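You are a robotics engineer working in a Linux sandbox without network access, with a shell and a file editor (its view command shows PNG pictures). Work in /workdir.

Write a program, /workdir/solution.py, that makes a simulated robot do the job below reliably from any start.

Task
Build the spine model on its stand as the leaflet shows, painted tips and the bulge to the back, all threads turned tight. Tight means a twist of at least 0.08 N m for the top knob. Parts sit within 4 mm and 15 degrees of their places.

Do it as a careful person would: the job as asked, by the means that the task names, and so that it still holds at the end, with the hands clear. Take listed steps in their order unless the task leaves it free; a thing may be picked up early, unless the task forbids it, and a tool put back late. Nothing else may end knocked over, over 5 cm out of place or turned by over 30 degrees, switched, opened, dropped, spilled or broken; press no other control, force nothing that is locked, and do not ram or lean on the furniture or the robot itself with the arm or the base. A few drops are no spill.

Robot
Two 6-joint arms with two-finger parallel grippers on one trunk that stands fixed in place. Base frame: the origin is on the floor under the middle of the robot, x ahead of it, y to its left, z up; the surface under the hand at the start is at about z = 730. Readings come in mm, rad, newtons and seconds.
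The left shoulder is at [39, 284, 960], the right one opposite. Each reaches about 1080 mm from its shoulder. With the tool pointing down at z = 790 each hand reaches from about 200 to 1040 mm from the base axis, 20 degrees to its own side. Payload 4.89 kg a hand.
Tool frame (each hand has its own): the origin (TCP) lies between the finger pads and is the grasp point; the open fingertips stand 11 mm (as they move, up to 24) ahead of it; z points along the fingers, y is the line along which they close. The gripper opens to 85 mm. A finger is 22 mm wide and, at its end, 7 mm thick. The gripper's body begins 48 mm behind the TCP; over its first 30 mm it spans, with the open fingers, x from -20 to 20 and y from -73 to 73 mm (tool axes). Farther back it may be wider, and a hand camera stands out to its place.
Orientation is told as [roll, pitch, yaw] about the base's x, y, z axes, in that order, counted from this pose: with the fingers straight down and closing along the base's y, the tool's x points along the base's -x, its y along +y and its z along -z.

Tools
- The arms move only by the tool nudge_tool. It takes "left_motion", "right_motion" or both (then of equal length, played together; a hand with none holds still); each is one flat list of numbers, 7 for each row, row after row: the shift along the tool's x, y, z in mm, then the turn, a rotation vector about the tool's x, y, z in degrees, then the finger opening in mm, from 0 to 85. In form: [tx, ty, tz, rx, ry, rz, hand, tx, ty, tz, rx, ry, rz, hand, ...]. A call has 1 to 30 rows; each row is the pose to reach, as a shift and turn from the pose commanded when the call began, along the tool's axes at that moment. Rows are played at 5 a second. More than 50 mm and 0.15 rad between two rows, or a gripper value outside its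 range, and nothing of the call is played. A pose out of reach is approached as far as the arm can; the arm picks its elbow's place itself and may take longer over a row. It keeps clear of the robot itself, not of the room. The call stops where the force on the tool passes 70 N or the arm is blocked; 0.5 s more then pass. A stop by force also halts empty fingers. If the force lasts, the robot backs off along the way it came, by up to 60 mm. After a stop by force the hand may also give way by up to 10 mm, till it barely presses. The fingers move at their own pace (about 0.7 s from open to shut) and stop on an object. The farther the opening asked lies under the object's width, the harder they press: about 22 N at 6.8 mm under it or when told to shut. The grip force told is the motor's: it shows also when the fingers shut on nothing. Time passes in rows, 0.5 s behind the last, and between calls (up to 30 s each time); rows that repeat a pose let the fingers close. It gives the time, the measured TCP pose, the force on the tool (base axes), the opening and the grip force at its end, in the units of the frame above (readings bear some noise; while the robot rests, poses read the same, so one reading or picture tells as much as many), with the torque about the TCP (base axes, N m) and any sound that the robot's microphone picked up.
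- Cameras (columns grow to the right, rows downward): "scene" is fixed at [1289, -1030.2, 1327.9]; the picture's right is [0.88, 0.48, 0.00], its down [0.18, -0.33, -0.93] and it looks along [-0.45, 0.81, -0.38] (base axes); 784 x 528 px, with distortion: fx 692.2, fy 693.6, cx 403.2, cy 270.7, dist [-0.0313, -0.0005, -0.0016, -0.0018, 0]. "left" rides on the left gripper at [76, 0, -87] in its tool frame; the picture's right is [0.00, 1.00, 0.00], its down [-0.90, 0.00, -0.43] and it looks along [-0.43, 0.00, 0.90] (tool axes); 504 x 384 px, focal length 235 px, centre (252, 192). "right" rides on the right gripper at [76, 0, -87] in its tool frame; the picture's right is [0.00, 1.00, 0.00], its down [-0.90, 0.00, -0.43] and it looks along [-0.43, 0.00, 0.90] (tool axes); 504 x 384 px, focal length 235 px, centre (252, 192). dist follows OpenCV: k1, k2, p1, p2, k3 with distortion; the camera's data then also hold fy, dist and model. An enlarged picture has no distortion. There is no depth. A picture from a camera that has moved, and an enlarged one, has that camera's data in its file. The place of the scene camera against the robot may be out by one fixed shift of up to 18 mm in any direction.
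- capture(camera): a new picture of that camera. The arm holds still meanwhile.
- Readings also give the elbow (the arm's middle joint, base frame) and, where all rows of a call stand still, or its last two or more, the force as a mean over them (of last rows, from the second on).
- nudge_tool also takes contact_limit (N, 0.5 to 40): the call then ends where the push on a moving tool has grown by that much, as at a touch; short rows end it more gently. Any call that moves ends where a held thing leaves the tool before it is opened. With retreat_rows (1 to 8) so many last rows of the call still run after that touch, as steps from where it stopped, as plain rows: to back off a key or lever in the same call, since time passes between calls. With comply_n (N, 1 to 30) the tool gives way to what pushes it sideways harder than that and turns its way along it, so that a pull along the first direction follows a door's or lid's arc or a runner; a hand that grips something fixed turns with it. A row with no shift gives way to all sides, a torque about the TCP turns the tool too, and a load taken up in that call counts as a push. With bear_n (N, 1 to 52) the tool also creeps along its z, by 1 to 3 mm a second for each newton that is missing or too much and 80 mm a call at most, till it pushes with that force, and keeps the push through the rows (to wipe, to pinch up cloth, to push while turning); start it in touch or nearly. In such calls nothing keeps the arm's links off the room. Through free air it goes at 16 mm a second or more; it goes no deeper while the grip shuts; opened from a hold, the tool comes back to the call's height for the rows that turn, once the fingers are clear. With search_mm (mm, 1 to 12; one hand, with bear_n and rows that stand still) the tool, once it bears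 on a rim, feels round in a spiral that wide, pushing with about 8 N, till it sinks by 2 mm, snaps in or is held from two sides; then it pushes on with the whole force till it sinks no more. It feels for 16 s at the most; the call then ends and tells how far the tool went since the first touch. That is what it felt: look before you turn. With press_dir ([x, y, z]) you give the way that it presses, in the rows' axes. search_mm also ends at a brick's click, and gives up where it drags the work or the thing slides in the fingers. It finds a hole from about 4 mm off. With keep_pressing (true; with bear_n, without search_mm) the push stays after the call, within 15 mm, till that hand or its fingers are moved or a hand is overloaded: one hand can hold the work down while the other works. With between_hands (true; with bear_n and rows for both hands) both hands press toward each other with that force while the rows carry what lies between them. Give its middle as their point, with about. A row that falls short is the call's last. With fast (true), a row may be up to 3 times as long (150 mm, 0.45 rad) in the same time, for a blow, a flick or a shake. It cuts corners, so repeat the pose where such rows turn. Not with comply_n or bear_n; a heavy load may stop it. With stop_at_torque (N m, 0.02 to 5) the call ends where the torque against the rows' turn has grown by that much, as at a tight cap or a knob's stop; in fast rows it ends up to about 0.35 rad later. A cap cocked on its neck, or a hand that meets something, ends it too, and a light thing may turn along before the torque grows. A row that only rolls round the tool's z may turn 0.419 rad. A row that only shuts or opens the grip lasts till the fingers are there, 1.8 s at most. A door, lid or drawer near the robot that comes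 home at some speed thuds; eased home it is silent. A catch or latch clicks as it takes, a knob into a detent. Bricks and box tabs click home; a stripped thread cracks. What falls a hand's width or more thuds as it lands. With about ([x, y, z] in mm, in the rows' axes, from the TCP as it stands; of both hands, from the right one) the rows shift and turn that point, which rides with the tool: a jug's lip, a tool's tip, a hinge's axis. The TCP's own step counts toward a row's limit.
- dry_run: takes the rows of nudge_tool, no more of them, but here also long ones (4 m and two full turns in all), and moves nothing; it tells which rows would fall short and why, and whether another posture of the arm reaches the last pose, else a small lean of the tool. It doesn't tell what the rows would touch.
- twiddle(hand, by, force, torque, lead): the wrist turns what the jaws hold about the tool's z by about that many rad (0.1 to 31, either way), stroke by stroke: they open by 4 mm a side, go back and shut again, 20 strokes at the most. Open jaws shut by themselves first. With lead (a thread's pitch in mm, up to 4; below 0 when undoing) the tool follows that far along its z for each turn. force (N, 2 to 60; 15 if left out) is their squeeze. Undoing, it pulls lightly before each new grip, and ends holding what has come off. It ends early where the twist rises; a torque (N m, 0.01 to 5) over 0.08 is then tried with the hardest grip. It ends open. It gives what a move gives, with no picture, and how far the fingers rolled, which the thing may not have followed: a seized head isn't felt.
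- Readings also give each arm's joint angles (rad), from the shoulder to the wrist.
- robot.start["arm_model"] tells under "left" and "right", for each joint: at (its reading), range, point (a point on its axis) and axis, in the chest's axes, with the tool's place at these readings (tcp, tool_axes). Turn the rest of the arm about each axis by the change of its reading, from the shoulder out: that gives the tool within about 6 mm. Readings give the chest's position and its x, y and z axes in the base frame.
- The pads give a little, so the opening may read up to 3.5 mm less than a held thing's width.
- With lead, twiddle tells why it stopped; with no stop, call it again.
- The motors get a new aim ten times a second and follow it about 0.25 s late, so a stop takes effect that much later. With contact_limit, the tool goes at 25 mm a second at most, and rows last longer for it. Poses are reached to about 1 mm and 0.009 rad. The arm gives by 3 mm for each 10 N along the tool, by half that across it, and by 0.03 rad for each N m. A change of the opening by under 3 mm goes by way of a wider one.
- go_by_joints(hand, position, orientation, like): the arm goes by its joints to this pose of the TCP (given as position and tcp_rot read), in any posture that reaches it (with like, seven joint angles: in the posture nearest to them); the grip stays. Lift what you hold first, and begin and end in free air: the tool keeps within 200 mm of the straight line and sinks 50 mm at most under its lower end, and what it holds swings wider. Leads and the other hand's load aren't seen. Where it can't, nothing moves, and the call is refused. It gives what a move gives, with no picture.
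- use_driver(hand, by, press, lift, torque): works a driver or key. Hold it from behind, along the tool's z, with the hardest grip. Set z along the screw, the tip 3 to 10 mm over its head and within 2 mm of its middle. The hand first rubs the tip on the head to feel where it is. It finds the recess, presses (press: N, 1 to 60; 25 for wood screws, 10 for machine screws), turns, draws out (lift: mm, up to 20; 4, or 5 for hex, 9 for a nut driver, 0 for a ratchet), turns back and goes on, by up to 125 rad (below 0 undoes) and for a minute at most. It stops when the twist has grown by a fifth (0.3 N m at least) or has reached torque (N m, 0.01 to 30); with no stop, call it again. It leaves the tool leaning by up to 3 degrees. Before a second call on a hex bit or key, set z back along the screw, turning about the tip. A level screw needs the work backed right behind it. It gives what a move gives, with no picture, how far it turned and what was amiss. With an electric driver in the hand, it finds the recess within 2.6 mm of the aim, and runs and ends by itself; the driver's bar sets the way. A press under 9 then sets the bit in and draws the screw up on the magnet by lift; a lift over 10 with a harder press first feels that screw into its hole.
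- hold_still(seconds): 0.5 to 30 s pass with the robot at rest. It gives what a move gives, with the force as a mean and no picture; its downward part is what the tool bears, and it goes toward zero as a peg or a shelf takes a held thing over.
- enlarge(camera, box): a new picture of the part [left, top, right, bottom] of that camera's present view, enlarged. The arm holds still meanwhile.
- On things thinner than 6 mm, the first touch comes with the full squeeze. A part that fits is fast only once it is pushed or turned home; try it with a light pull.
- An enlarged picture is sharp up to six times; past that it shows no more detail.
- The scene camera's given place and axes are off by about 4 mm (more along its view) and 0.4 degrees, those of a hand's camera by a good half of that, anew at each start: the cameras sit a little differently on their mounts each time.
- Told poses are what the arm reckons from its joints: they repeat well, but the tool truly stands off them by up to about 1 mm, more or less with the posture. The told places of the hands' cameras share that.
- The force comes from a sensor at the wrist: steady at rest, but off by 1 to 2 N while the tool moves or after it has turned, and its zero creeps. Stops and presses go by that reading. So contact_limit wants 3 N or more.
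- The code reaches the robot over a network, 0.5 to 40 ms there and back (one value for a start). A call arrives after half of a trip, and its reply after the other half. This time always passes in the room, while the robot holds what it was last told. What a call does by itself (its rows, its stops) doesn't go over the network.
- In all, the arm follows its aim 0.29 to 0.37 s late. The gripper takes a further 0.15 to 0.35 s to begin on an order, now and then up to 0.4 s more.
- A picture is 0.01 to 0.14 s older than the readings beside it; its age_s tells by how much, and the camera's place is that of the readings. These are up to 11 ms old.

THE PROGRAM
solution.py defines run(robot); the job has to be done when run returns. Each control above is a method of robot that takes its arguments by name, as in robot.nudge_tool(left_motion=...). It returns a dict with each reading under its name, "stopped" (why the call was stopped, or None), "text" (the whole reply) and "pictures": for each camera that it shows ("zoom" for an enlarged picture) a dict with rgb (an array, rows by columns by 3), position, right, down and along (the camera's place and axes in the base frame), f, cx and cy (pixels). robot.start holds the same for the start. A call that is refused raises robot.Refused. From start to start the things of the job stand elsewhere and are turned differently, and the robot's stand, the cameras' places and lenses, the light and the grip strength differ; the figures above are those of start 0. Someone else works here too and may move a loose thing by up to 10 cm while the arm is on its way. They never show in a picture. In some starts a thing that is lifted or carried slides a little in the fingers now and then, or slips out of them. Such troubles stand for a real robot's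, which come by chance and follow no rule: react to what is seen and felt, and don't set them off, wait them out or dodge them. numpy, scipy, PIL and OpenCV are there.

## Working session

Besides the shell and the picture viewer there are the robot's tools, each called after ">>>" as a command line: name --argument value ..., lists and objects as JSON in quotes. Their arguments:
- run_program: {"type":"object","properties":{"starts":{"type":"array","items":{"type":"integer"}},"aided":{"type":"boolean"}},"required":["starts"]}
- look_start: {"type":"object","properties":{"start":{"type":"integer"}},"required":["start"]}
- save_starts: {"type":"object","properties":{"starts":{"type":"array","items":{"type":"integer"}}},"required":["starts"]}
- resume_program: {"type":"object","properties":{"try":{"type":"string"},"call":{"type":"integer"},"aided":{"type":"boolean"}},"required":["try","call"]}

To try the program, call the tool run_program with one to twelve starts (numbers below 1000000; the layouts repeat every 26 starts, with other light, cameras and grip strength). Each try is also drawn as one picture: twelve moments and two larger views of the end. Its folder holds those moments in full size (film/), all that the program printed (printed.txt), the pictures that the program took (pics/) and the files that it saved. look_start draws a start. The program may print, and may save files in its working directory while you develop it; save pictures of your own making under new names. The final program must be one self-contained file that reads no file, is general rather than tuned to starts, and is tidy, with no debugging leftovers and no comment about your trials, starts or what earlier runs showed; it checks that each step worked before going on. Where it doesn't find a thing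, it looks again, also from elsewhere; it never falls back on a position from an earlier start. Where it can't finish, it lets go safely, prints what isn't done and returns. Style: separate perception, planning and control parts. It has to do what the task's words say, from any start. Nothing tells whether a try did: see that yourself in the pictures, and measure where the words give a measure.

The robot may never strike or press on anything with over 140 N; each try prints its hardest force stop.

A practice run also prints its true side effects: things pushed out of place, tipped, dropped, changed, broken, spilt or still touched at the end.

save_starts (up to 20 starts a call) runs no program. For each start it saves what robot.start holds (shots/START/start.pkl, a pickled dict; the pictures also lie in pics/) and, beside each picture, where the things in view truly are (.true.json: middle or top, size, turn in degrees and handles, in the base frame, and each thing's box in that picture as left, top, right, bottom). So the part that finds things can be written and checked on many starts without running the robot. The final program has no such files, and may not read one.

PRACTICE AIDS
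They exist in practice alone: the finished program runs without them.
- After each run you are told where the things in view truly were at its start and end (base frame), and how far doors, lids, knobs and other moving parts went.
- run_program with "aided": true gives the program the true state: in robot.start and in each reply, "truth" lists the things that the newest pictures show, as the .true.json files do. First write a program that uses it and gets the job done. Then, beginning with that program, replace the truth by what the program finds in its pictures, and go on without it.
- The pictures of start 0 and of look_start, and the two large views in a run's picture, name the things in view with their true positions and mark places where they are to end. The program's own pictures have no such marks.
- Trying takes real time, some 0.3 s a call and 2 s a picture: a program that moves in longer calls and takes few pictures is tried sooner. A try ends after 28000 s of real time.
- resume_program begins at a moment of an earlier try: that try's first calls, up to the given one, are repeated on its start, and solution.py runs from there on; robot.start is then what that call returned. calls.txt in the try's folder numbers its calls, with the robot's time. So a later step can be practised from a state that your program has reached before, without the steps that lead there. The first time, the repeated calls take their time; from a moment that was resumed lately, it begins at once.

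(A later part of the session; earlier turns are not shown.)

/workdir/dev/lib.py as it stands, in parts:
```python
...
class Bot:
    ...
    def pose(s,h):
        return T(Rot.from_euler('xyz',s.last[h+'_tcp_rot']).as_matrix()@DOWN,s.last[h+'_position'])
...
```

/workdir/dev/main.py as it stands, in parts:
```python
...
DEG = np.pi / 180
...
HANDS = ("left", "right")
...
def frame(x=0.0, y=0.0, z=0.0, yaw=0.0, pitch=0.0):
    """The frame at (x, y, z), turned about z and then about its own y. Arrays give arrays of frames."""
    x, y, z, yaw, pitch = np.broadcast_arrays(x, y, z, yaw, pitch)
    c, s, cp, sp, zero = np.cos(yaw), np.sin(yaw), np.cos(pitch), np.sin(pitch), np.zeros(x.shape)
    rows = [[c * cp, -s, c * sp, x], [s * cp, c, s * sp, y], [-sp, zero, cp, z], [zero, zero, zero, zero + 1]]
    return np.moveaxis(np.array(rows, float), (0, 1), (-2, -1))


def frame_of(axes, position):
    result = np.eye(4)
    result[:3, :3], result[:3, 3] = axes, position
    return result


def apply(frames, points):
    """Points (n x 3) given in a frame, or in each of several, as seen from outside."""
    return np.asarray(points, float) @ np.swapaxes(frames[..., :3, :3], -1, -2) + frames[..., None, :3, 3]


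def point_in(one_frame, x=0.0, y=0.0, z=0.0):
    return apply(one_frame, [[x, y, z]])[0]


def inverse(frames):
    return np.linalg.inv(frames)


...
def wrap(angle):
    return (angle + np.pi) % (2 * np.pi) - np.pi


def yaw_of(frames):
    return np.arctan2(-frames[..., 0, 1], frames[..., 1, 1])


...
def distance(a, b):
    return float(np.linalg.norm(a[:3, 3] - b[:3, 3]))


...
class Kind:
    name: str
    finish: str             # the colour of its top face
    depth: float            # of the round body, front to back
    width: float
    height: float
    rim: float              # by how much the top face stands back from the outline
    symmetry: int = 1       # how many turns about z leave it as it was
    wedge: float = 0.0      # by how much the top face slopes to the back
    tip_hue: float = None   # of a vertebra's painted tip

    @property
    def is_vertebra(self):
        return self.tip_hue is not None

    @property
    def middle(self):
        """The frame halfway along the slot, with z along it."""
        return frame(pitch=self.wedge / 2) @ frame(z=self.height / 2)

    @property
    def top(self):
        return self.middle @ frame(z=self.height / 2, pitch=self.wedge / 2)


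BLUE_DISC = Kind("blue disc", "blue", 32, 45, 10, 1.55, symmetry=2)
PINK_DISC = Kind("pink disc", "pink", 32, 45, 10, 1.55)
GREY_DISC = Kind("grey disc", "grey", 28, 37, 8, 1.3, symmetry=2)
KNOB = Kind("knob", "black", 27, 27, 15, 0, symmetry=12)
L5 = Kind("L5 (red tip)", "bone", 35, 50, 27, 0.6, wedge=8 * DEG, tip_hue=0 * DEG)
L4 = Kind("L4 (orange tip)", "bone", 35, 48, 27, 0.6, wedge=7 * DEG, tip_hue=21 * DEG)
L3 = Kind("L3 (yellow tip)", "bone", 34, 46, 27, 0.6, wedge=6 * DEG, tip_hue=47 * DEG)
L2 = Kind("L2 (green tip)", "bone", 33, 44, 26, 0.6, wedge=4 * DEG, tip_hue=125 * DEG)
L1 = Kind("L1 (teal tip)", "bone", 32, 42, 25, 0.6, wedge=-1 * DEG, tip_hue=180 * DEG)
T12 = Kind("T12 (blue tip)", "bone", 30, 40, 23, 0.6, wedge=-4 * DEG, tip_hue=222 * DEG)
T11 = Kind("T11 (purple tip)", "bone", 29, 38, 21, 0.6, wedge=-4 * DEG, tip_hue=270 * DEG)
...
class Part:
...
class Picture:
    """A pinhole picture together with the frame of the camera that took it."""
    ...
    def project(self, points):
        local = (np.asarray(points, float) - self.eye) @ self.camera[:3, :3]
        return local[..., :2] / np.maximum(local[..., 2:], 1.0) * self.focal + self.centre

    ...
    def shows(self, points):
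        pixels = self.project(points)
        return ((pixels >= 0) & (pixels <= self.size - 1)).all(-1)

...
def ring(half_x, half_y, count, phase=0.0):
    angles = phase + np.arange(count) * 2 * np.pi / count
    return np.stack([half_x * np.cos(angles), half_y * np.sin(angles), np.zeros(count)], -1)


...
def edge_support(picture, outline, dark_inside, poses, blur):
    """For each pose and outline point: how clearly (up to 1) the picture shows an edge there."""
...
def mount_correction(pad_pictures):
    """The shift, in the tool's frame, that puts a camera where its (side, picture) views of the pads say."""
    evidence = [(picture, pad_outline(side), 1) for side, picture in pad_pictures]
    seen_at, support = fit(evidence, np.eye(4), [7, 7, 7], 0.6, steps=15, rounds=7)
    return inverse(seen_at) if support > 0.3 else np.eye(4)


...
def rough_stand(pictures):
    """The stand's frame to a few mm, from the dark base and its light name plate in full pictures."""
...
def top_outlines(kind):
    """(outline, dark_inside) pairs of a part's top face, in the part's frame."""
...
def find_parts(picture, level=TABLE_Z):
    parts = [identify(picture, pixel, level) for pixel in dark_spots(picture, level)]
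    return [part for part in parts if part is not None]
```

```bash
cd /workdir && cat dev/lib.py && cat dev/exp_mech.py && cat dev/build.sh && cat solution.py
```

```text
import numpy as np, cv2, json, pickle
from scipy.spatial.transform import Rotation as Rot
DOWN=np.diag([-1.,1,-1])
def unit(v): v=np.asarray(v,float); return v/np.linalg.norm(v)
def rotv(v): return Rot.from_rotvec(v).as_matrix()
def Rz(a): return rotv([0,0,a])
def Ry(a): return rotv([0,a,0])
def Rx(a): return rotv([a,0,0])
def T(R,p):
    M=np.eye(4);M[:3,:3]=R;M[:3,3]=p;return M
inv=np.linalg.inv
rad=np.radians; deg=np.degrees
def tool(az,tilt,flip=False):
    """tool pointing toward azimuth az (deg), tilted from down by tilt; camera below unless flip"""
    R=Rz(rad(az))@Ry(-rad(tilt))@DOWN
    return R@Rz(np.pi) if flip else R
class Cam:
    def __init__(s,d,rgb=None):
        if isinstance(d,str):
            rgb=cv2.imread(d+'.png')[:,:,::-1].copy(); d=json.load(open(d+'.json'))
        s.rgb=d.get('rgb',rgb); s.p=np.array(d['position'],float)
        s.R=np.array([d['right'],d['down'],d['along']],float).T
        s.f=d['f'];s.c=np.array([d['cx'],d['cy']])-0.5
    def ray(s,uv):
        uv=np.asarray(uv,float); d=np.concatenate([(uv-s.c)/s.f,np.ones(uv.shape[:-1]+(1,))],-1)@s.R.T
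        return d/np.linalg.norm(d,axis=-1,keepdims=True)
    def proj(s,P):
        q=(np.asarray(P,float)-s.p)@s.R; return q[...,:2]/q[...,2:]*s.f+s.c
    def plane(s,uv,p0,n=(0,0,1)):
        if np.isscalar(p0): p0=[0,0,p0]
        d=s.ray(uv);n=np.array(n,float); return s.p+d*(((np.array(p0)-s.p)@n)/(d@n))[...,None]
def ik(side,M,flip=False):
    s=1 if side=='right' else -1
    m=np.array([1,s,1.]); p=M[:3,3]*m-[60,-420,960]; z=M[:3,2]*m; x=M[:3,0]*m
    W=p-242*z; r=np.hypot(W[0],W[1])
    if r<140: return None
    q1=np.arctan2(W[1],W[0])-np.arcsin(134/r)
    u=np.array([np.cos(q1),np.sin(q1),0]);v=np.array([-u[1],u[0],0])
    w=unit(np.cross(z,v))*(-1 if flip else 1)
    q5=np.arctan2(np.cross(v,z)@-w,v@z)
    A=W-100*w; a,b=A@u,A[2]; D=np.hypot(a,b)
    c=(D*D-425**2-392**2)/(2*425*392)
    if abs(c)>1: return None
    q3=np.arccos(c); q2=np.arctan2(a,b)-np.arctan2(392*np.sin(q3),425+392*c)
    phi=np.arctan2(w@u,w[2]); q4=(q2+q3+np.pi/2-phi+1.3)%(2*np.pi)-1.3
    q6=np.arctan2(np.cross(-w,x)@z,-w@x)
    return np.array([q1,q2,0,q3,q4,q5,q6])
class Bot:
    def __init__(s,robot):
        s.r=robot; s.last=robot.start; s.grip={h:min(85,robot.start[h+'_gripper_width']) for h in('left','right')}
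        s.cmd={h:s.pose(h) for h in('left','right')}; s.log=[]
    def pose(s,h):
        return T(Rot.from_euler('xyz',s.last[h+'_tcp_rot']).as_matrix()@DOWN,s.last[h+'_position'])
    def force(s,h): return np.array(s.last[h+'_force'])
    def note(s,r):
        if 'left_position' in r: s.last=r
        return r
    def rows(s,h,Ms,grip=None,**kw):
        if grip is not None: s.grip[h]=grip
        for i in range(0,len(Ms),30):
            I=inv(s.cmd[h]); rows=[]
            for M in Ms[i:i+30]:
                D=I@M; rows+=list(D[:3,3])+list(deg(Rot.from_matrix(D[:3,:3]).as_rotvec()))+[s.grip[h]]
            r=s.note(s.r.nudge_tool(**{h+'_motion':[float(a) for a in rows]},**kw))
            s.cmd[h]=M
            if r['stopped']:
                print('STOP',r['stopped']); s.cmd[h]=s.pose(h); break
        return r
    def move(s,h,*Ms,grip=None,step=40,ang=0.13,hold=0,**kw):
        A=s.cmd[h]; out=[]
        for B in Ms:
            rv=Rot.from_matrix(A[:3,:3].T@B[:3,:3]).as_rotvec(); d=B[:3,3]-A[:3,3]
            n=max(1,int(np.ceil(max(np.linalg.norm(d)/step,np.linalg.norm(rv)/ang))))
            out+=[T(A[:3,:3]@rotv(rv*k/n),A[:3,3]+d*k/n) for k in range(1,n+1)]; A=B
        return s.rows(h,out+[A]*hold,grip,**kw)
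    def err(s,h):
        P=s.pose(h);C=s.cmd[h]
        return np.round(P[:3,3]-C[:3,3],1),np.round(deg(Rot.from_matrix(P[:3,:3]@C[:3,:3].T).as_rotvec()),2)
    def say(s,h,tag=''):
        print(tag,'t',s.last['t'],'p',s.last[h+'_position'],'err',*s.err(h),'F',s.last[h+'_force'],'M',s.last[h+'_moment'],'w',s.last[h+'_gripper_width'],s.last[h+'_grip_force'],[ (k,v) for k,v in s.last.items() if 'sound' in k or 'heard' in k])
    def cam(s,h):
        if h=='scene': return Cam(s.r.start['pictures']['scene'])
        c=Cam(s.r.start['pictures'][h]) if h in s.r.start['pictures'] else None
        M=s.pose(h)@T(np.array([[0,1,0],[-.902,0,-.431],[-.431,0,.902]]).T,[76,0,-87])
        return Cam(dict(position=M[:3,3],right=M[:3,0],down=M[:3,1],along=M[:3,2],f=234.6,cx=252,cy=192))
    def snap(s,h):
        r=s.r.capture(camera=h); s.log.append((h,s.pose(h) if h!='scene' else None)); return Cam(r['pictures'][h])
    def zoom(s,h,P,radius):
        c=s.cam(h); uv=c.proj(P); k=c.f*radius/((np.array(P)-c.p)@c.R[:,2])
        W,H=(784,528) if h=='scene' else (504,384)
        box=[max(0,uv[0]-k),max(0,uv[1]-k),min(W,uv[0]+k),min(H,uv[1]+k)]
        r=s.r.enlarge(camera=h,box=[int(round(b)) for b in box]); s.log.append((h,s.pose(h) if h!='scene' else None))
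        return Cam(r['pictures']['zoom'])
def rectify(c,o,ex,ey,xr,yr,k,grid=0):
    """picture of plane o+x ex+y ey; y up"""
    xs=np.arange(xr[0],xr[1],1/k);ys=np.arange(yr[1],yr[0],-1/k)
    P=np.array(o)+xs[None,:,None]*np.array(ex)+ys[:,None,None]*np.array(ey)
    uv=c.proj(P).astype(np.float32)
    im=cv2.remap(c.rgb,uv[...,0],uv[...,1],cv2.INTER_CUBIC)[:,:,::-1].copy()
    if grid:
        g=im.copy()
        for x in range(int(np.ceil(xr[0]/grid))*grid,int(xr[1]),grid):
            u=int(round((x-xr[0])*k)); cv2.line(g,(u,0),(u,im.shape[0]),(0,255,0),1)
        for y in range(int(np.ceil(yr[0]/grid))*grid,int(yr[1]),grid):
            v=int(round((yr[1]-y)*k)); cv2.line(g,(0,v),(im.shape[1],v),(0,255,0),1)
        im=cv2.addWeighted(im,.75,g,.25,0)
        for x in range(int(np.ceil(xr[0]/grid))*grid,int(xr[1]),grid): cv2.putText(im,str(x),(int((x-xr[0])*k)+1,10),0,.33,(0,0,255),1)
        for y in range(int(np.ceil(yr[0]/grid))*grid,int(yr[1]),grid): cv2.putText(im,str(y),(0,int((yr[1]-y)*k)-1),0,.33,(0,0,255),1)
    return im
def tri(cs,uvs):
    A=np.zeros((3,3));b=np.zeros(3)
    for c,uv in zip(cs,uvs):
        d=c.ray(uv);Q=np.eye(3)-np.outer(d,d);A+=Q;b+=Q@c.p
    P=np.linalg.solve(A,b)
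    return P,[np.linalg.norm(np.cross(c.ray(uv),P-c.p)) for c,uv in zip(cs,uvs)]
def hcat(ims):
    h=max(i.shape[0] for i in ims); return np.hstack([np.pad(i,((0,h-i.shape[0]),(0,4),(0,0))) for i in ims])
np.set_printoptions(precision=2,suppress=True,linewidth=170)
import sys; sys.path.insert(0,'/workdir/dev')
from fit import *
def at_cam(R,c): return T(R,np.array(c)-R@[76,0,-87])
SS=np.arange(0,280,.5);TT=rad(np.interp(SS,[0,12,55,105,140,200,262],[0,0,6.3,9.4,6,-3,-16.3]))
ZZ=-np.cumsum(np.cos(TT))*.5+.5;XX=-np.cumsum(np.sin(TT))*.5
STAND=T(Rz(rad(44.6)),[751.63,22.7,1074.1])
def bar(s,h):
    m=s-h/2
    if m<0: return STAND@T(np.eye(3),[0,0,-s])
    return STAND@T(Ry(np.interp(m,SS,TT)),[np.interp(m,SS,XX),0,np.interp(m,SS,ZZ)])@T(np.eye(3),[0,0,-h/2])
def tip(w): return 11+np.sqrt(57.2**2-(w/2-5.5)**2)-np.sqrt(57.2**2-37**2)
def grasp(w,th=40,cl=1.0):
    R=tool(0,th);return T(R,np.array([0,0,cl])-R@[11,0,tip(w)])
def run(robot):
    b=Bot(robot); h='right'; cal=np.array([.34,-.07,-1.14])
    def lift(M,z):
        M=M.copy();M[2,3]=z;return M
    S=STAND[:3,3];L=STAND[:3,1]
    b.move('left',at_cam(tool(-45,60),S+L*260))
    seat=260.5
    for name,xy,yaw,H,w in [('large',(746,-149),2,10,45),('yellow',(601,-71),59,28,44),('small',(824,-163),17,8,37)]:
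        x0=np.array([*xy,730+H,rad(yaw)])
        if H>12: x0[:2]-=22*Rz(x0[3])[:2,0]
        M=at_cam(tool(yaw,0),x0[:3]+[0,0,150]-Rz(x0[3])[:,0]*35)
        b.move(h,lift(M,b.cmd[h][2,3]),M,hold=1,grip=85)
        c=fix(b.zoom(h,x0[:3],28),b.pose(h),cal)
        x,sc=search([(c,rect(3,6.3,-1.3),1),(c,rect(4.3,7.6,0),0)],x0,[3,3,0,.05],.5,n=9);print(name,x,sc)
        G=T(Rz(x[3]),[x[0],x[1],730])@grasp(w)
        b.move(h,lift(G,800),lift(G,G[2,3]+8),grip=w+16,step=25); b.say(h,'pre')
        b.move(h,G,step=2,contact_limit=4); b.say(h,'down')
        b.move(h,G,grip=w-10); b.say(h,'shut')
        P=T(Rz(x[3]),[x[0],x[1],730]); hold=inv(P)@b.pose(h); hold[1,3]=0
        b.zoom(h,P[:3,3]+[0,0,H/2],30);b.zoom('scene',P[:3,3],50)
        b.move(h,lift(G,800),step=15); b.say(h,'lifted')
        A=bar(-25,H)@hold; A0=A.copy();A0[:3,3]-=STAND[:3,0]*110
        b.move(h,lift(A0,800),A0,A,bar(-3,H)@hold,hold=1); b.say(h,'over')
        b.zoom(h,S+[0,0,3+H/2],30);b.zoom('left',S,30)
        b.move(h,bar(4,H)@hold,step=1,contact_limit=4); b.say(h,'in')
        for s0,s1 in [(4,30),(30,80),(80,130),(130,180),(180,seat-6)]:
            r=b.rows(h,[bar(s,H)@hold for s in np.linspace(s0,s1,14)[1:]],contact_limit=12); b.say(h,s1)
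            if r['stopped']: return
        r=b.rows(h,[bar(s,H)@hold for s in np.arange(seat-5,seat+6,.7)],contact_limit=3); b.say(h,'seat')
        print((inv(bar(seat,H))@b.pose(h)@inv(hold))[:3,3])
        P=bar(seat,H)[:3,3]
        b.zoom(h,P+[0,0,H/2],30);b.zoom('scene',P+[0,0,30],90)
        b.move(h,b.cmd[h],grip=w+16); b.say(h,'open')
        B=b.cmd[h]@T(np.eye(3),[0,0,-30]);C=B.copy();C[:3,3]-=STAND[:3,0]*90
        b.move(h,B,step=10);b.zoom(h,P+[0,0,H/2],30);b.move(h,C,lift(C,900))
        seat-=H
    x=np.array([914,-181,730.]);G=T(tool(11,0),x+[0,0,tip(27)+1.5])
    b.move(h,lift(G,900),lift(G,770),grip=45);b.move(h,G,step=3,contact_limit=4);b.move(h,G,grip=17);b.say(h,'knob')
    G2=T(tool(30,0),S+[0,0,tip(27)+1.5+3])
    b.move(h,lift(G,850),T(tool(30,0),[750,-130,900]),T(tool(30,0),[750,-130,1110]),lift(G2,1110),G2,hold=1);b.say(h,'knob over')
    b.zoom(h,S,30);b.zoom('left',S,30)
    b.move(h,G2@T(np.eye(3),[0,0,9]),step=.7,contact_limit=3);b.say(h,'knob on')
    b.zoom('left',S,30)
    for i in range(5):
        r=b.note(robot.twiddle(hand=h,by=25,lead=.8,torque=.15,force=15));b.say(h,'tw');print(r['stopped'],[l for l in r['text'].split('\n') if not l.startswith(('left_','right_','chest'))])
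        b.zoom('left',S,30)
        if r['stopped']: break
#!/bin/bash
# joins src/*.py into dev/main.py
cd /workdir && cat src/*.py > dev/main.py && python3 -m py_compile dev/main.py
import sys; sys.path.insert(0,'/workdir/dev')
from lib import *
def run(robot):
    b=Bot(robot); D={'truth':robot.start['truth']}
    def up(h,z=1150):
        M=b.cmd[h].copy();M[2,3]=z;return M
    for h,s in(('left',1),('right',-1)): b.move(h,up(h),T(tool(0,0),[450,s*430,1150]))
    for h,s in(('left',1),('right',-1)):
        for k,(x,y,t) in enumerate([(400,200,-5),(600,130,0),(770,170,15),(750,400,10)]):
            for j,(dx,dy) in enumerate([(-40,0),(0,40),(0,0)]):
                b.move(h,T(tool(0,t),[x+dx,s*(y+dy),1150]),hold=2)
                D[h,k,j]=robot.capture(camera=h)['pictures'][h]
            for j,box in enumerate([[20,0,290,206],[214,0,484,206]]): D[h,k,'tile',j]=robot.enlarge(camera=h,box=box)['pictures']['zoom']
            if k<3:
                for f,box in((-1,[100,215,200,315]),(1,[304,215,404,315])): D[h,k,'finger',f]=(robot.enlarge(camera=h,box=box)['pictures']['zoom'],b.pose(h))
        b.move(h,T(tool(0,0),[450,s*430,1150]))
    pickle.dump(D,open('D.pkl','wb'))
```

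```bash
cd /workdir && bash dev/build.sh && cat > dev/t_perc.py <<'E'
import sys,pickle,time; sys.path.insert(0,'/workdir/dev')
from main import *
np.set_printoptions(precision=2,suppress=True,linewidth=170)
def cam_of(d): return frame_of(np.array([d['right'],d['down'],d['along']],float).T,d['position'])
MOUNT=frame_of(np.array([[0,1,0],[-.902,0,-.431],[-.431,0,.902]]).T,[76,0,-87.5])
def load(s):
    D=pickle.load(open(f'/workdir/runs/009_start{s}/D.pkl','rb')); P={}
    for h in HANDS:
        cs=[]
        for k in range(3):
            pads=[(f,Picture(D[h,k,'finger',f][0],inverse(D[h,k,'finger',f][1])@cam_of(D[h,k,'finger',f][0]))) for f in(-1,1)]
            cs.append(mount_correction(pads)); mount=pads[0][1].camera
        P[h,'cal']=cs
        for key,d in D.items():
            if key[0]==h and 'finger' not in key:
                P[key]=Picture(d,cam_of(d)@inverse(mount)@cs[0]@mount)
    return D,P
if __name__=='__main__':
  for s in map(int,sys.argv[1:]):
    t=time.time();D,P=load(s);print('start',s,time.time()-t)
    for h in HANDS: print(h,[c[:3,3] for c in P[h,'cal']])
    t=time.time();S=rough_stand([P[h,k,2] for h in HANDS for k in range(4)]);print('stand',None if S is None else (S[:3,3],yaw_of(S)/DEG),time.time()-t)
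    tr=D['truth']
    t=time.time()
    found=[(key,p) for key in P if 'tile' in key for p in find_parts(P[key])]
    print('time',time.time()-t)
    found.sort(key=lambda a:(a[1].kind.name,round(a[1].pose[0,3]/20)))
    for key,p in found: print(key[0][0],key[1],key[3],p.kind.name,p.pose[:2,3],round(yaw_of(p.pose)/DEG),round(p.score,2))
    print(tr if isinstance(tr,str) else tr[0])
E
python3 dev/t_perc.py 39
```

```text
start 39 0.8074169158935547
left [array([-3.07, -0.06, -0.09]), array([-3.18, -0.55,  0.25]), array([-2.71, -0.32,  0.38])]
right [array([-0.23, -1.58, -0.52]), array([-0.14, -1.36, -0.61]), array([-0.33, -1.35, -0.83])]
stand (array([ 820.,  -48., 1074.]), np.float64(45.0)) 2.682497262954712
time 9.463725090026855
l 2 0 L1 (teal tip) [812.93 177.78] -24 0.61
l 2 1 L1 (teal tip) [812.97 177.87] -23 0.6
r 2 1 L1 (teal tip) [814.22 174.43] -25 0.49
r 2 0 L1 (teal tip) [ 961.99 -441.82] 97 0.43
l 2 1 L2 (green tip) [790.57 285.85] 37 0.57
l 3 0 L2 (green tip) [790.33 286.45] 39 0.58
l 1 0 L3 (yellow tip) [ 683.51 -127.56] 167 0.58
r 3 1 L3 (yellow tip) [ 685.58 -131.59] 165 0.51
l 1 0 L4 (orange tip) [545.53  28.47] -176 0.63
r 1 1 L4 (orange tip) [547.15  24.93] -175 0.55
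l 1 0 L5 (red tip) [734.57  78.11] 133 0.57
l 2 0 L5 (red tip) [735.06  78.59] 135 0.58
l 3 0 L5 (red tip) [734.99  79.35] 133 0.54
r 1 1 L5 (red tip) [735.99  75.63] 136 0.51
r 2 1 L5 (red tip) [736.26  75.  ] 135 0.48
l 1 0 T11 (purple tip) [598.93 143.37] 39 0.62
l 1 1 T11 (purple tip) [599.06 143.34] 38 0.62
r 1 1 T11 (purple tip) [600.63 140.38] 34 0.54
l 1 0 T12 (blue tip) [593.88 -46.07] 48 0.59
r 1 1 T12 (blue tip) [595.83 -48.99] 48 0.57
l 3 0 T12 (blue tip) [813.64 177.03] -24 0.58
l 1 0 blue disc [ 692.3  -273.26] 4 0.61
r 1 0 blue disc [ 695.21 -276.08] 2 0.54
r 3 1 blue disc [ 694.7  -276.07] 7 0.51
l 1 0 blue disc [ 733.35 -196.23] 38 0.59
l 2 0 blue disc [ 733.83 -195.81] 40 0.59
r 1 0 blue disc [ 736.24 -198.75] 38 0.54
r 1 1 blue disc [ 736.12 -198.79] 40 0.53
r 2 0 blue disc [ 736.13 -199.22] 37 0.55
r 2 1 blue disc [ 736.1  -199.52] 37 0.55
r 3 1 blue disc [ 735.75 -198.4 ] 38 0.49
l 1 0 blue disc [ 785.04 -318.44] 48 0.59
r 2 0 blue disc [ 788.52 -321.99] 48 0.57
r 3 1 blue disc [ 787.74 -321.78] 48 0.52
l 2 0 blue disc [ 938.28 -278.6 ] 174 0.53
r 2 0 blue disc [ 942.09 -282.17] 172 0.5
r 3 1 blue disc [ 941.21 -282.34] -2 0.48
l 1 0 grey disc [619.71 -14.4 ] 77 0.42
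l 1 1 grey disc [623.14 135.29] 121 0.33
r 1 1 grey disc [621.36 -50.96] 129 0.32
r 1 1 grey disc [629.57 -23.34] 0 0.41
l 1 0 grey disc [637.53 164.87] 148 0.41
l 1 1 grey disc [697.91 119.81] 73 0.34
r 1 0 grey disc [ 697.23 -252.89] 85 0.28
r 1 1 grey disc [698.66  90.89] 19 0.33
l 1 0 grey disc [ 736.33 -177.22] 68 0.31
r 1 0 grey disc [ 738.11 -178.32] 70 0.29
r 1 1 grey disc [ 732.96 -177.07] 87 0.27
l 1 0 grey disc [781.94 -88.61] 40 0.36
l 2 0 grey disc [ 803.83 -115.13] 53 0.32
r 2 0 grey disc [ 848.28 -338.75] 93 0.32
r 2 0 grey disc [ 852.46 -357.14] 39 0.55
r 3 0 grey disc [ 851.68 -356.69] 38 0.5
r 3 1 grey disc [ 852.25 -357.05] 40 0.51
l 2 0 grey disc [ 958.24 -130.87] 162 0.59
l 3 0 grey disc [ 957.93 -130.35] 171 0.58
r 2 0 grey disc [ 961.34 -133.26] 169 0.51
r 2 1 grey disc [ 961.52 -133.8 ] -14 0.51
r 3 1 grey disc [ 960.45 -133.15] 169 0.54
l 2 0 grey disc [1034.59  -80.13] 122 0.6
l 3 0 grey disc [1034.72  -79.18] 122 0.64
r 2 1 grey disc [1038.09  -82.88] 130 0.5
r 3 1 grey disc [1036.68  -83.04] 135 0.48
r 2 1 grey disc [1112.2   233.23] 43 0.32
l 2 0 knob [ 826.38 -189.33] 8 0.5
r 3 1 knob [ 829.73 -202.57] 158 0.65
r 2 0 knob [ 830.87 -200.42] 34 0.7
r 2 1 knob [ 830.76 -200.65] 2 0.7
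l 2 0 pink disc [1023.29 -152.36] -100 0.36
l 2 0 pink disc [1035.18 -172.56] 44 0.6
l 3 0 pink disc [1035.01 -171.51] 45 0.63
r 2 0 pink disc [1039.1  -175.42] 44 0.5
r 2 1 pink disc [1039.03 -175.72] 42 0.5
{'name': 'large disc', 'centre': [735.0, -197.0, 735.0], 'size': [45.0, 32.0, 10.0], 'yaw': -51.0, 'tilt': 0, 'foot_top_z': [730.0, 740.0]}
```

```bash
cd /workdir && cat > dev/t_parts.py <<'E'
from t_perc import *
import main
NAMES={'large disc':BLUE_DISC,'bulging disc':PINK_DISC,'small disc':GREY_DISC,'top knob':KNOB,'red':L5,'orange':L4,'yellow':L3,'green':L2,'teal':L1,'blue':T12,'purple':T11}
def truth_parts(tr):
    out=[]
    for t in tr:
        k=NAMES.get(t['name']) or (NAMES.get(t['name'].split()[0]) if 'vertebra' in t['name'] else None)
        if k is None: continue
        p=frame(t['centre'][0],t['centre'][1],t['foot_top_z'][0],(t['yaw']+90)*DEG)
        out.append(Part(k,p@frame(x=-22 if k.is_vertebra else -3 if k is PINK_DISC else 0)))
    return out
def crop(pic,spot,r=45,n=150):
    c=pic.project(spot);k=pic.focal*r/np.linalg.norm(spot-pic.eye)
    M=np.array([[2*k/n,0,c[0]-k],[0,2*k/n,c[1]-k]])
    return cv2.warpAffine(pic.rgb,M,(n,n),flags=cv2.INTER_CUBIC|cv2.WARP_INVERSE_MAP)[:,:,::-1].copy()
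def sheet(ims,cols,path):
    if not ims: return
    ims=ims+[ims[0]*0]*(-len(ims)%cols)
    cv2.imwrite(path,np.vstack([np.hstack(ims[i:i+cols]) for i in range(0,len(ims),cols)]))
def feats(pic,p):
    su=[edge_support(pic,*o,p.pose[None],.5)[0] for o in top_outlines(p.kind)]
    return np.array([s.mean() for s in su]+[min(x.mean() for x in np.array_split(su[-1],6)),min(x.mean() for x in np.array_split(su[0],6))])
if __name__=='__main__':
  bad=[];miss=[];good={}
  for s in map(int,sys.argv[1:]):
    D,P=load(s);T=truth_parts(D['truth']);cnt={t:0 for t in T}
    for key in P:
        if 'tile' not in key: continue
        pic=P[key];got=set()
        for p in find_parts(pic):
            t=min(T,key=lambda t:distance(t.pose,p.pose))
            ok=distance(t.pose,p.pose)<9 and t.kind is p.kind and (t.kind is KNOB or abs(wrap((yaw_of(t.pose)-yaw_of(p.pose))*t.kind.symmetry))<.4*t.kind.symmetry)
            if ok: got.add(t);cnt[t]+=1;good.setdefault(p.kind.finish,[]).append(feats(pic,p))
            else:
                im=crop(pic,point_in(p.pose@p.kind.top),65 if p.kind.is_vertebra else 40);cv2.putText(im,f'{len(bad)} {p.kind.name[:5]} {p.score:.2f}',(0,12),0,.45,(0,0,255),1);bad.append(im)
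                if p.score>.38: print(len(bad)-1,s,key,p.kind.name,p.pose[:2,3],feats(pic,p))
        for t in T:
            if t not in got and pic.shows(apply(t.pose,ring(30,30,8))).all() and (not t.kind.is_vertebra or pic.shows(point_in(t.pose,65))):
                im=crop(pic,point_in(t.pose@t.kind.top),65 if t.kind.is_vertebra else 40);cv2.putText(im,f'{s} {key[0][0]}{key[1]}{key[3]} {t.kind.name[:5]}',(0,12),0,.45,(0,0,255),1);miss.append(im)
    print(s,len(T),sorted(cnt.values()))
  for k,v in good.items(): print(k,len(v),np.min(v,0),np.percentile(v,10,axis=0))
  print(len(bad),len(miss));sheet(bad[:60],10,'/workdir/view/bad.png');sheet(miss[:60],10,'/workdir/view/miss.png')
E
cd dev && python3 t_parts.py 39 29 48 10
```

```text
2 39 ('left', 1, 'tile', 0) grey disc [619.71 -14.4 ] [0.45 0.48 0.37 0.28 0.27]
3 39 ('left', 1, 'tile', 0) grey disc [637.53 164.87] [0.42 0.41 0.39 0.25 0.11]
8 39 ('left', 2, 'tile', 0) knob [ 826.38 -189.33] [0.5  0.01 0.01]
9 39 ('left', 3, 'tile', 0) T12 (blue tip) [813.64 177.03] [0.72 0.59 0.46 0.21 0.65]
14 39 ('right', 1, 'tile', 1) grey disc [629.57 -23.34] [0.47 0.49 0.32 0.17 0.24]
16 39 ('right', 2, 'tile', 0) L1 (teal tip) [ 961.99 -441.82] [0.44 0.51 0.38 0.24 0.02]
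39 16 [2, 2, 2, 2, 3, 3, 3, 3, 3, 3, 3, 4, 4, 5, 5, 7]
19 29 ('left', 1, 'tile', 0) grey disc [ 754.09 -158.61] [0.48 0.39 0.32 0.22 0.14]
30 29 ('left', 2, 'tile', 1) grey disc [831.46 172.01] [0.44 0.39 0.39 0.26 0.26]
34 29 ('right', 1, 'tile', 1) grey disc [ 644.16 -109.8 ] [0.4  0.4  0.35 0.13 0.04]
29 16 [1, 1, 2, 2, 2, 3, 3, 3, 3, 3, 4, 4, 4, 4, 4, 7]
38 48 ('left', 0, 'tile', 0) grey disc [261.67  60.05] [0.38 0.44 0.43 0.34 0.16]
42 48 ('left', 0, 'tile', 1) T11 (purple tip) [350.64 313.3 ] [0.78 0.6  0.28 0.13 0.73]
49 48 ('left', 1, 'tile', 1) grey disc [772.12 423.91] [0.6  0.46 0.28 0.12 0.51]
51 48 ('left', 2, 'tile', 1) grey disc [747.75 366.02] [0.56 0.44 0.3  0.13 0.41]
53 48 ('left', 2, 'tile', 1) grey disc [761.91 367.24] [0.61 0.5  0.35 0.28 0.56]
54 48 ('left', 2, 'tile', 1) grey disc [781.63 367.8 ] [0.57 0.46 0.4  0.24 0.44]
56 48 ('left', 2, 'tile', 1) grey disc [776.15 382.89] [0.63 0.47 0.42 0.35 0.54]
57 48 ('left', 2, 'tile', 1) grey disc [789.84 383.64] [ 0.52  0.53  0.4   0.29 -0.04]
58 48 ('left', 2, 'tile', 1) grey disc [756.08 397.5 ] [ 0.3   0.56  0.34  0.18 -0.36]
59 48 ('left', 2, 'tile', 1) grey disc [785.45 398.76] [0.53 0.39 0.4  0.3  0.31]
60 48 ('left', 2, 'tile', 1) grey disc [802.69 400.21] [ 0.34  0.53  0.34  0.19 -0.26]
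61 48 ('left', 2, 'tile', 1) grey disc [819.38 400.51] [0.46 0.4  0.41 0.33 0.42]
64 48 ('left', 2, 'tile', 1) grey disc [762.35 418.45] [0.58 0.39 0.42 0.11 0.41]
65 48 ('left', 2, 'tile', 1) grey disc [813.85 420.04] [0.45 0.38 0.38 0.23 0.35]
66 48 ('left', 2, 'tile', 1) grey disc [833.93 422.45] [0.45 0.48 0.32 0.23 0.18]
70 48 ('left', 2, 'tile', 1) grey disc [768.89 436.69] [ 0.4   0.54  0.38  0.19 -0.18]
71 48 ('left', 2, 'tile', 1) grey disc [792.53 435.74] [ 0.53  0.47  0.4   0.25 -0.04]
72 48 ('left', 2, 'tile', 1) grey disc [810.08 436.77] [ 0.32  0.53  0.36  0.2  -0.22]
73 48 ('left', 2, 'tile', 1) grey disc [786.95 455.58] [0.59 0.58 0.32 0.18 0.5 ]
74 48 ('left', 2, 'tile', 1) grey disc [768.87 458.02] [0.61 0.44 0.3  0.12 0.42]
75 48 ('left', 2, 'tile', 1) grey disc [823.62 459.15] [ 0.4   0.38  0.42  0.18 -0.28]
76 48 ('left', 2, 'tile', 1) grey disc [838.9  460.35] [0.51 0.49 0.33 0.19 0.4 ]
78 48 ('left', 2, 'tile', 1) grey disc [743.58 502.82] [0.57 0.44 0.31 0.25 0.42]
83 48 ('left', 2, 'tile', 1) grey disc [929.86 520.46] [0.43 0.4  0.36 0.25 0.28]
87 48 ('left', 3, 'tile', 0) grey disc [829.04 364.45] [0.41 0.4  0.37 0.23 0.31]
88 48 ('left', 3, 'tile', 0) grey disc [747.78 380.41] [0.56 0.34 0.3  0.18 0.43]
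89 48 ('left', 3, 'tile', 0) grey disc [783.52 381.2 ] [0.47 0.45 0.34 0.22 0.38]
94 48 ('left', 3, 'tile', 0) grey disc [809.83 430.37] [0.56 0.41 0.39 0.27 0.43]
96 48 ('left', 3, 'tile', 0) grey disc [846.94 432.89] [0.54 0.5  0.34 0.21 0.11]
97 48 ('left', 3, 'tile', 0) grey disc [867.08 433.54] [0.52 0.4  0.37 0.1  0.46]
101 48 ('left', 3, 'tile', 0) grey disc [814.45 446.56] [ 0.4   0.26  0.47  0.33 -0.03]
102 48 ('left', 3, 'tile', 0) grey disc [885.76 448.56] [0.5  0.42 0.3  0.18 0.32]
105 48 ('left', 3, 'tile', 0) grey disc [816.61 462.04] [0.56 0.5  0.3  0.16 0.26]
106 48 ('left', 3, 'tile', 0) grey disc [831.34 462.74] [0.59 0.41 0.37 0.23 0.43]
107 48 ('left', 3, 'tile', 0) grey disc [863.46 464.01] [0.59 0.57 0.3  0.22 0.46]
109 48 ('left', 3, 'tile', 0) grey disc [887.54 465.23] [0.52 0.49 0.36 0.15 0.41]
111 48 ('left', 3, 'tile', 1) grey disc [783.77 381.9 ] [0.48 0.47 0.34 0.24 0.28]
112 48 ('left', 3, 'tile', 1) grey disc [835.23 418.7 ] [0.46 0.36 0.36 0.23 0.23]
113 48 ('left', 3, 'tile', 1) grey disc [838.82 418.99] [0.52 0.49 0.29 0.23 0.13]
117 48 ('left', 3, 'tile', 1) grey disc [846.9  432.85] [0.54 0.5  0.34 0.2  0.15]
120 48 ('left', 3, 'tile', 1) grey disc [814.07 446.56] [ 0.4   0.26  0.45  0.3  -0.12]
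121 48 ('left', 3, 'tile', 1) grey disc [885.8  448.64] [0.49 0.43 0.31 0.2  0.33]
122 48 ('left', 3, 'tile', 1) grey disc [866.08 447.95] [ 0.47  0.52  0.4   0.34 -0.06]
123 48 ('left', 3, 'tile', 1) grey disc [770.85 458.81] [ 0.46  0.33  0.39  0.27 -0.  ]
124 48 ('left', 3, 'tile', 1) grey disc [844.26 464.13] [0.46 0.39 0.32 0.13 0.15]
125 48 ('left', 3, 'tile', 1) grey disc [816.73 462.25] [0.54 0.52 0.3  0.21 0.18]
126 48 ('left', 3, 'tile', 1) grey disc [823.18 462.42] [0.58 0.48 0.34 0.16 0.48]
130 48 ('left', 3, 'tile', 1) grey disc [883.03 464.52] [0.46 0.38 0.35 0.21 0.41]
131 48 ('left', 3, 'tile', 1) grey disc [887.23 465.66] [0.54 0.47 0.36 0.12 0.46]
132 48 ('left', 3, 'tile', 1) grey disc [689.99 478.29] [0.52 0.41 0.27 0.1  0.39]
136 48 ('right', 1, 'tile', 1) grey disc [446.23 -51.01] [0.5  0.51 0.32 0.23 0.34]
137 48 ('right', 1, 'tile', 1) grey disc [595.15  42.43] [0.44 0.23 0.47 0.24 0.17]
138 48 ('right', 1, 'tile', 1) grey disc [757.29 379.46] [0.49 0.46 0.28 0.23 0.14]
48 16 [0, 1, 1, 2, 2, 2, 2, 2, 3, 3, 4, 4, 6, 6, 6, 7]
148 10 ('left', 1, 'tile', 0) grey disc [ 666.14 -115.06] [0.4  0.2  0.5  0.11 0.31]
150 10 ('left', 1, 'tile', 0) knob [ 705.62 -338.66] [0.56 0.23 0.23]
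151 10 ('left', 1, 'tile', 0) knob [ 680.11 -134.5 ] [0.44 0.   0.  ]
152 10 ('left', 1, 'tile', 1) grey disc [741.64 224.51] [0.41 0.45 0.35 0.2  0.27]
161 10 ('left', 2, 'tile', 0) grey disc [1091.71   -0.07] [0.48 0.45 0.27 0.18 0.43]
163 10 ('left', 2, 'tile', 0) grey disc [1101.15   14.39] [0.52 0.57 0.27 0.1  0.42]
164 10 ('left', 2, 'tile', 0) knob [1103.84  162.72] [0.54 0.26 0.26]
165 10 ('left', 2, 'tile', 1) grey disc [749.91 221.94] [0.47 0.45 0.33 0.18 0.3 ]
166 10 ('left', 2, 'tile', 1) knob [1104.22  162.24] [0.55 0.34 0.34]
168 10 ('left', 3, 'tile', 0) grey disc [750.03 218.87] [0.5  0.42 0.33 0.19 0.38]
170 10 ('right', 1, 'tile', 0) grey disc [ 663.01 -108.81] [0.46 0.22 0.51 0.17 0.23]
171 10 ('right', 1, 'tile', 0) grey disc [638.01 -83.55] [0.49 0.26 0.4  0.13 0.23]
172 10 ('right', 1, 'tile', 1) grey disc [ 660.62 -106.29] [0.44 0.23 0.48 0.23 0.17]
179 10 ('right', 2, 'tile', 1) grey disc [998.69 -13.7 ] [0.53 0.52 0.3  0.13 0.19]
180 10 ('right', 2, 'tile', 1) grey disc [987.2   -0.39] [0.54 0.64 0.21 0.1  0.48]
181 10 ('right', 2, 'tile', 1) grey disc [1003.42   12.07] [0.6  0.47 0.4  0.25 0.57]
182 10 ('right', 2, 'tile', 1) grey disc [969.81  18.07] [0.55 0.45 0.42 0.29 0.38]
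183 10 ('right', 2, 'tile', 1) grey disc [1024.47   18.25] [0.49 0.5  0.36 0.28 0.39]
184 10 ('right', 2, 'tile', 1) grey disc [1014.81   28.73] [0.53 0.6  0.42 0.16 0.05]
185 10 ('right', 2, 'tile', 1) grey disc [1074.96   34.91] [0.48 0.49 0.42 0.24 0.35]
186 10 ('right', 2, 'tile', 1) grey disc [1035.72   36.49] [0.62 0.64 0.37 0.19 0.46]
187 10 ('right', 2, 'tile', 1) grey disc [1004.45   44.34] [0.6  0.47 0.42 0.19 0.42]
188 10 ('right', 2, 'tile', 1) grey disc [967.69  47.25] [0.63 0.51 0.31 0.15 0.54]
189 10 ('right', 2, 'tile', 1) grey disc [994.96  49.32] [0.55 0.43 0.42 0.19 0.34]
190 10 ('right', 2, 'tile', 1) grey disc [1055.34   56.35] [0.47 0.56 0.44 0.27 0.16]
191 10 ('right', 2, 'tile', 1) grey disc [986.07  62.01] [0.64 0.51 0.34 0.22 0.49]
192 10 ('right', 2, 'tile', 1) grey disc [1003.3    73.61] [0.54 0.47 0.29 0.19 0.04]
193 10 ('right', 2, 'tile', 1) grey disc [1099.67   90.41] [0.51 0.42 0.46 0.39 0.12]
194 10 ('right', 2, 'tile', 1) grey disc [1020.64   91.06] [0.67 0.65 0.27 0.18 0.57]
195 10 ('right', 2, 'tile', 1) grey disc [1060.8   124.49] [0.55 0.72 0.31 0.15 0.  ]
199 10 ('right', 3, 'tile', 1) grey disc [970.86  43.81] [0.55 0.51 0.39 0.2  0.36]
200 10 ('right', 3, 'tile', 1) grey disc [1018.59   72.46] [0.51 0.34 0.48 0.31 0.09]
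201 10 ('right', 3, 'tile', 1) grey disc [1004.25   85.6 ] [0.66 0.49 0.44 0.12 0.52]
202 10 ('right', 3, 'tile', 1) grey disc [985.37 102.59] [0.65 0.52 0.27 0.18 0.54]
203 10 ('right', 3, 'tile', 1) grey disc [1020.44  148.47] [0.65 0.6  0.21 0.14 0.51]
10 16 [1, 2, 2, 2, 3, 3, 3, 3, 3, 4, 4, 4, 4, 6, 6, 7]
blue 63 [0.67 0.5  0.26 0.12 0.48] [0.7  0.54 0.3  0.19 0.59]
bone 68 [0.65 0.47 0.34 0.15 0.52] [0.68 0.51 0.38 0.22 0.58]
pink 15 [0.67 0.53 0.33 0.17 0.61] [0.7  0.53 0.35 0.22 0.62]
grey 54 [0.61 0.49 0.24 0.13 0.45] [0.65 0.51 0.33 0.15 0.56]
black 12 [0.58 0.41 0.41] [0.59 0.42 0.42]
204 22
```

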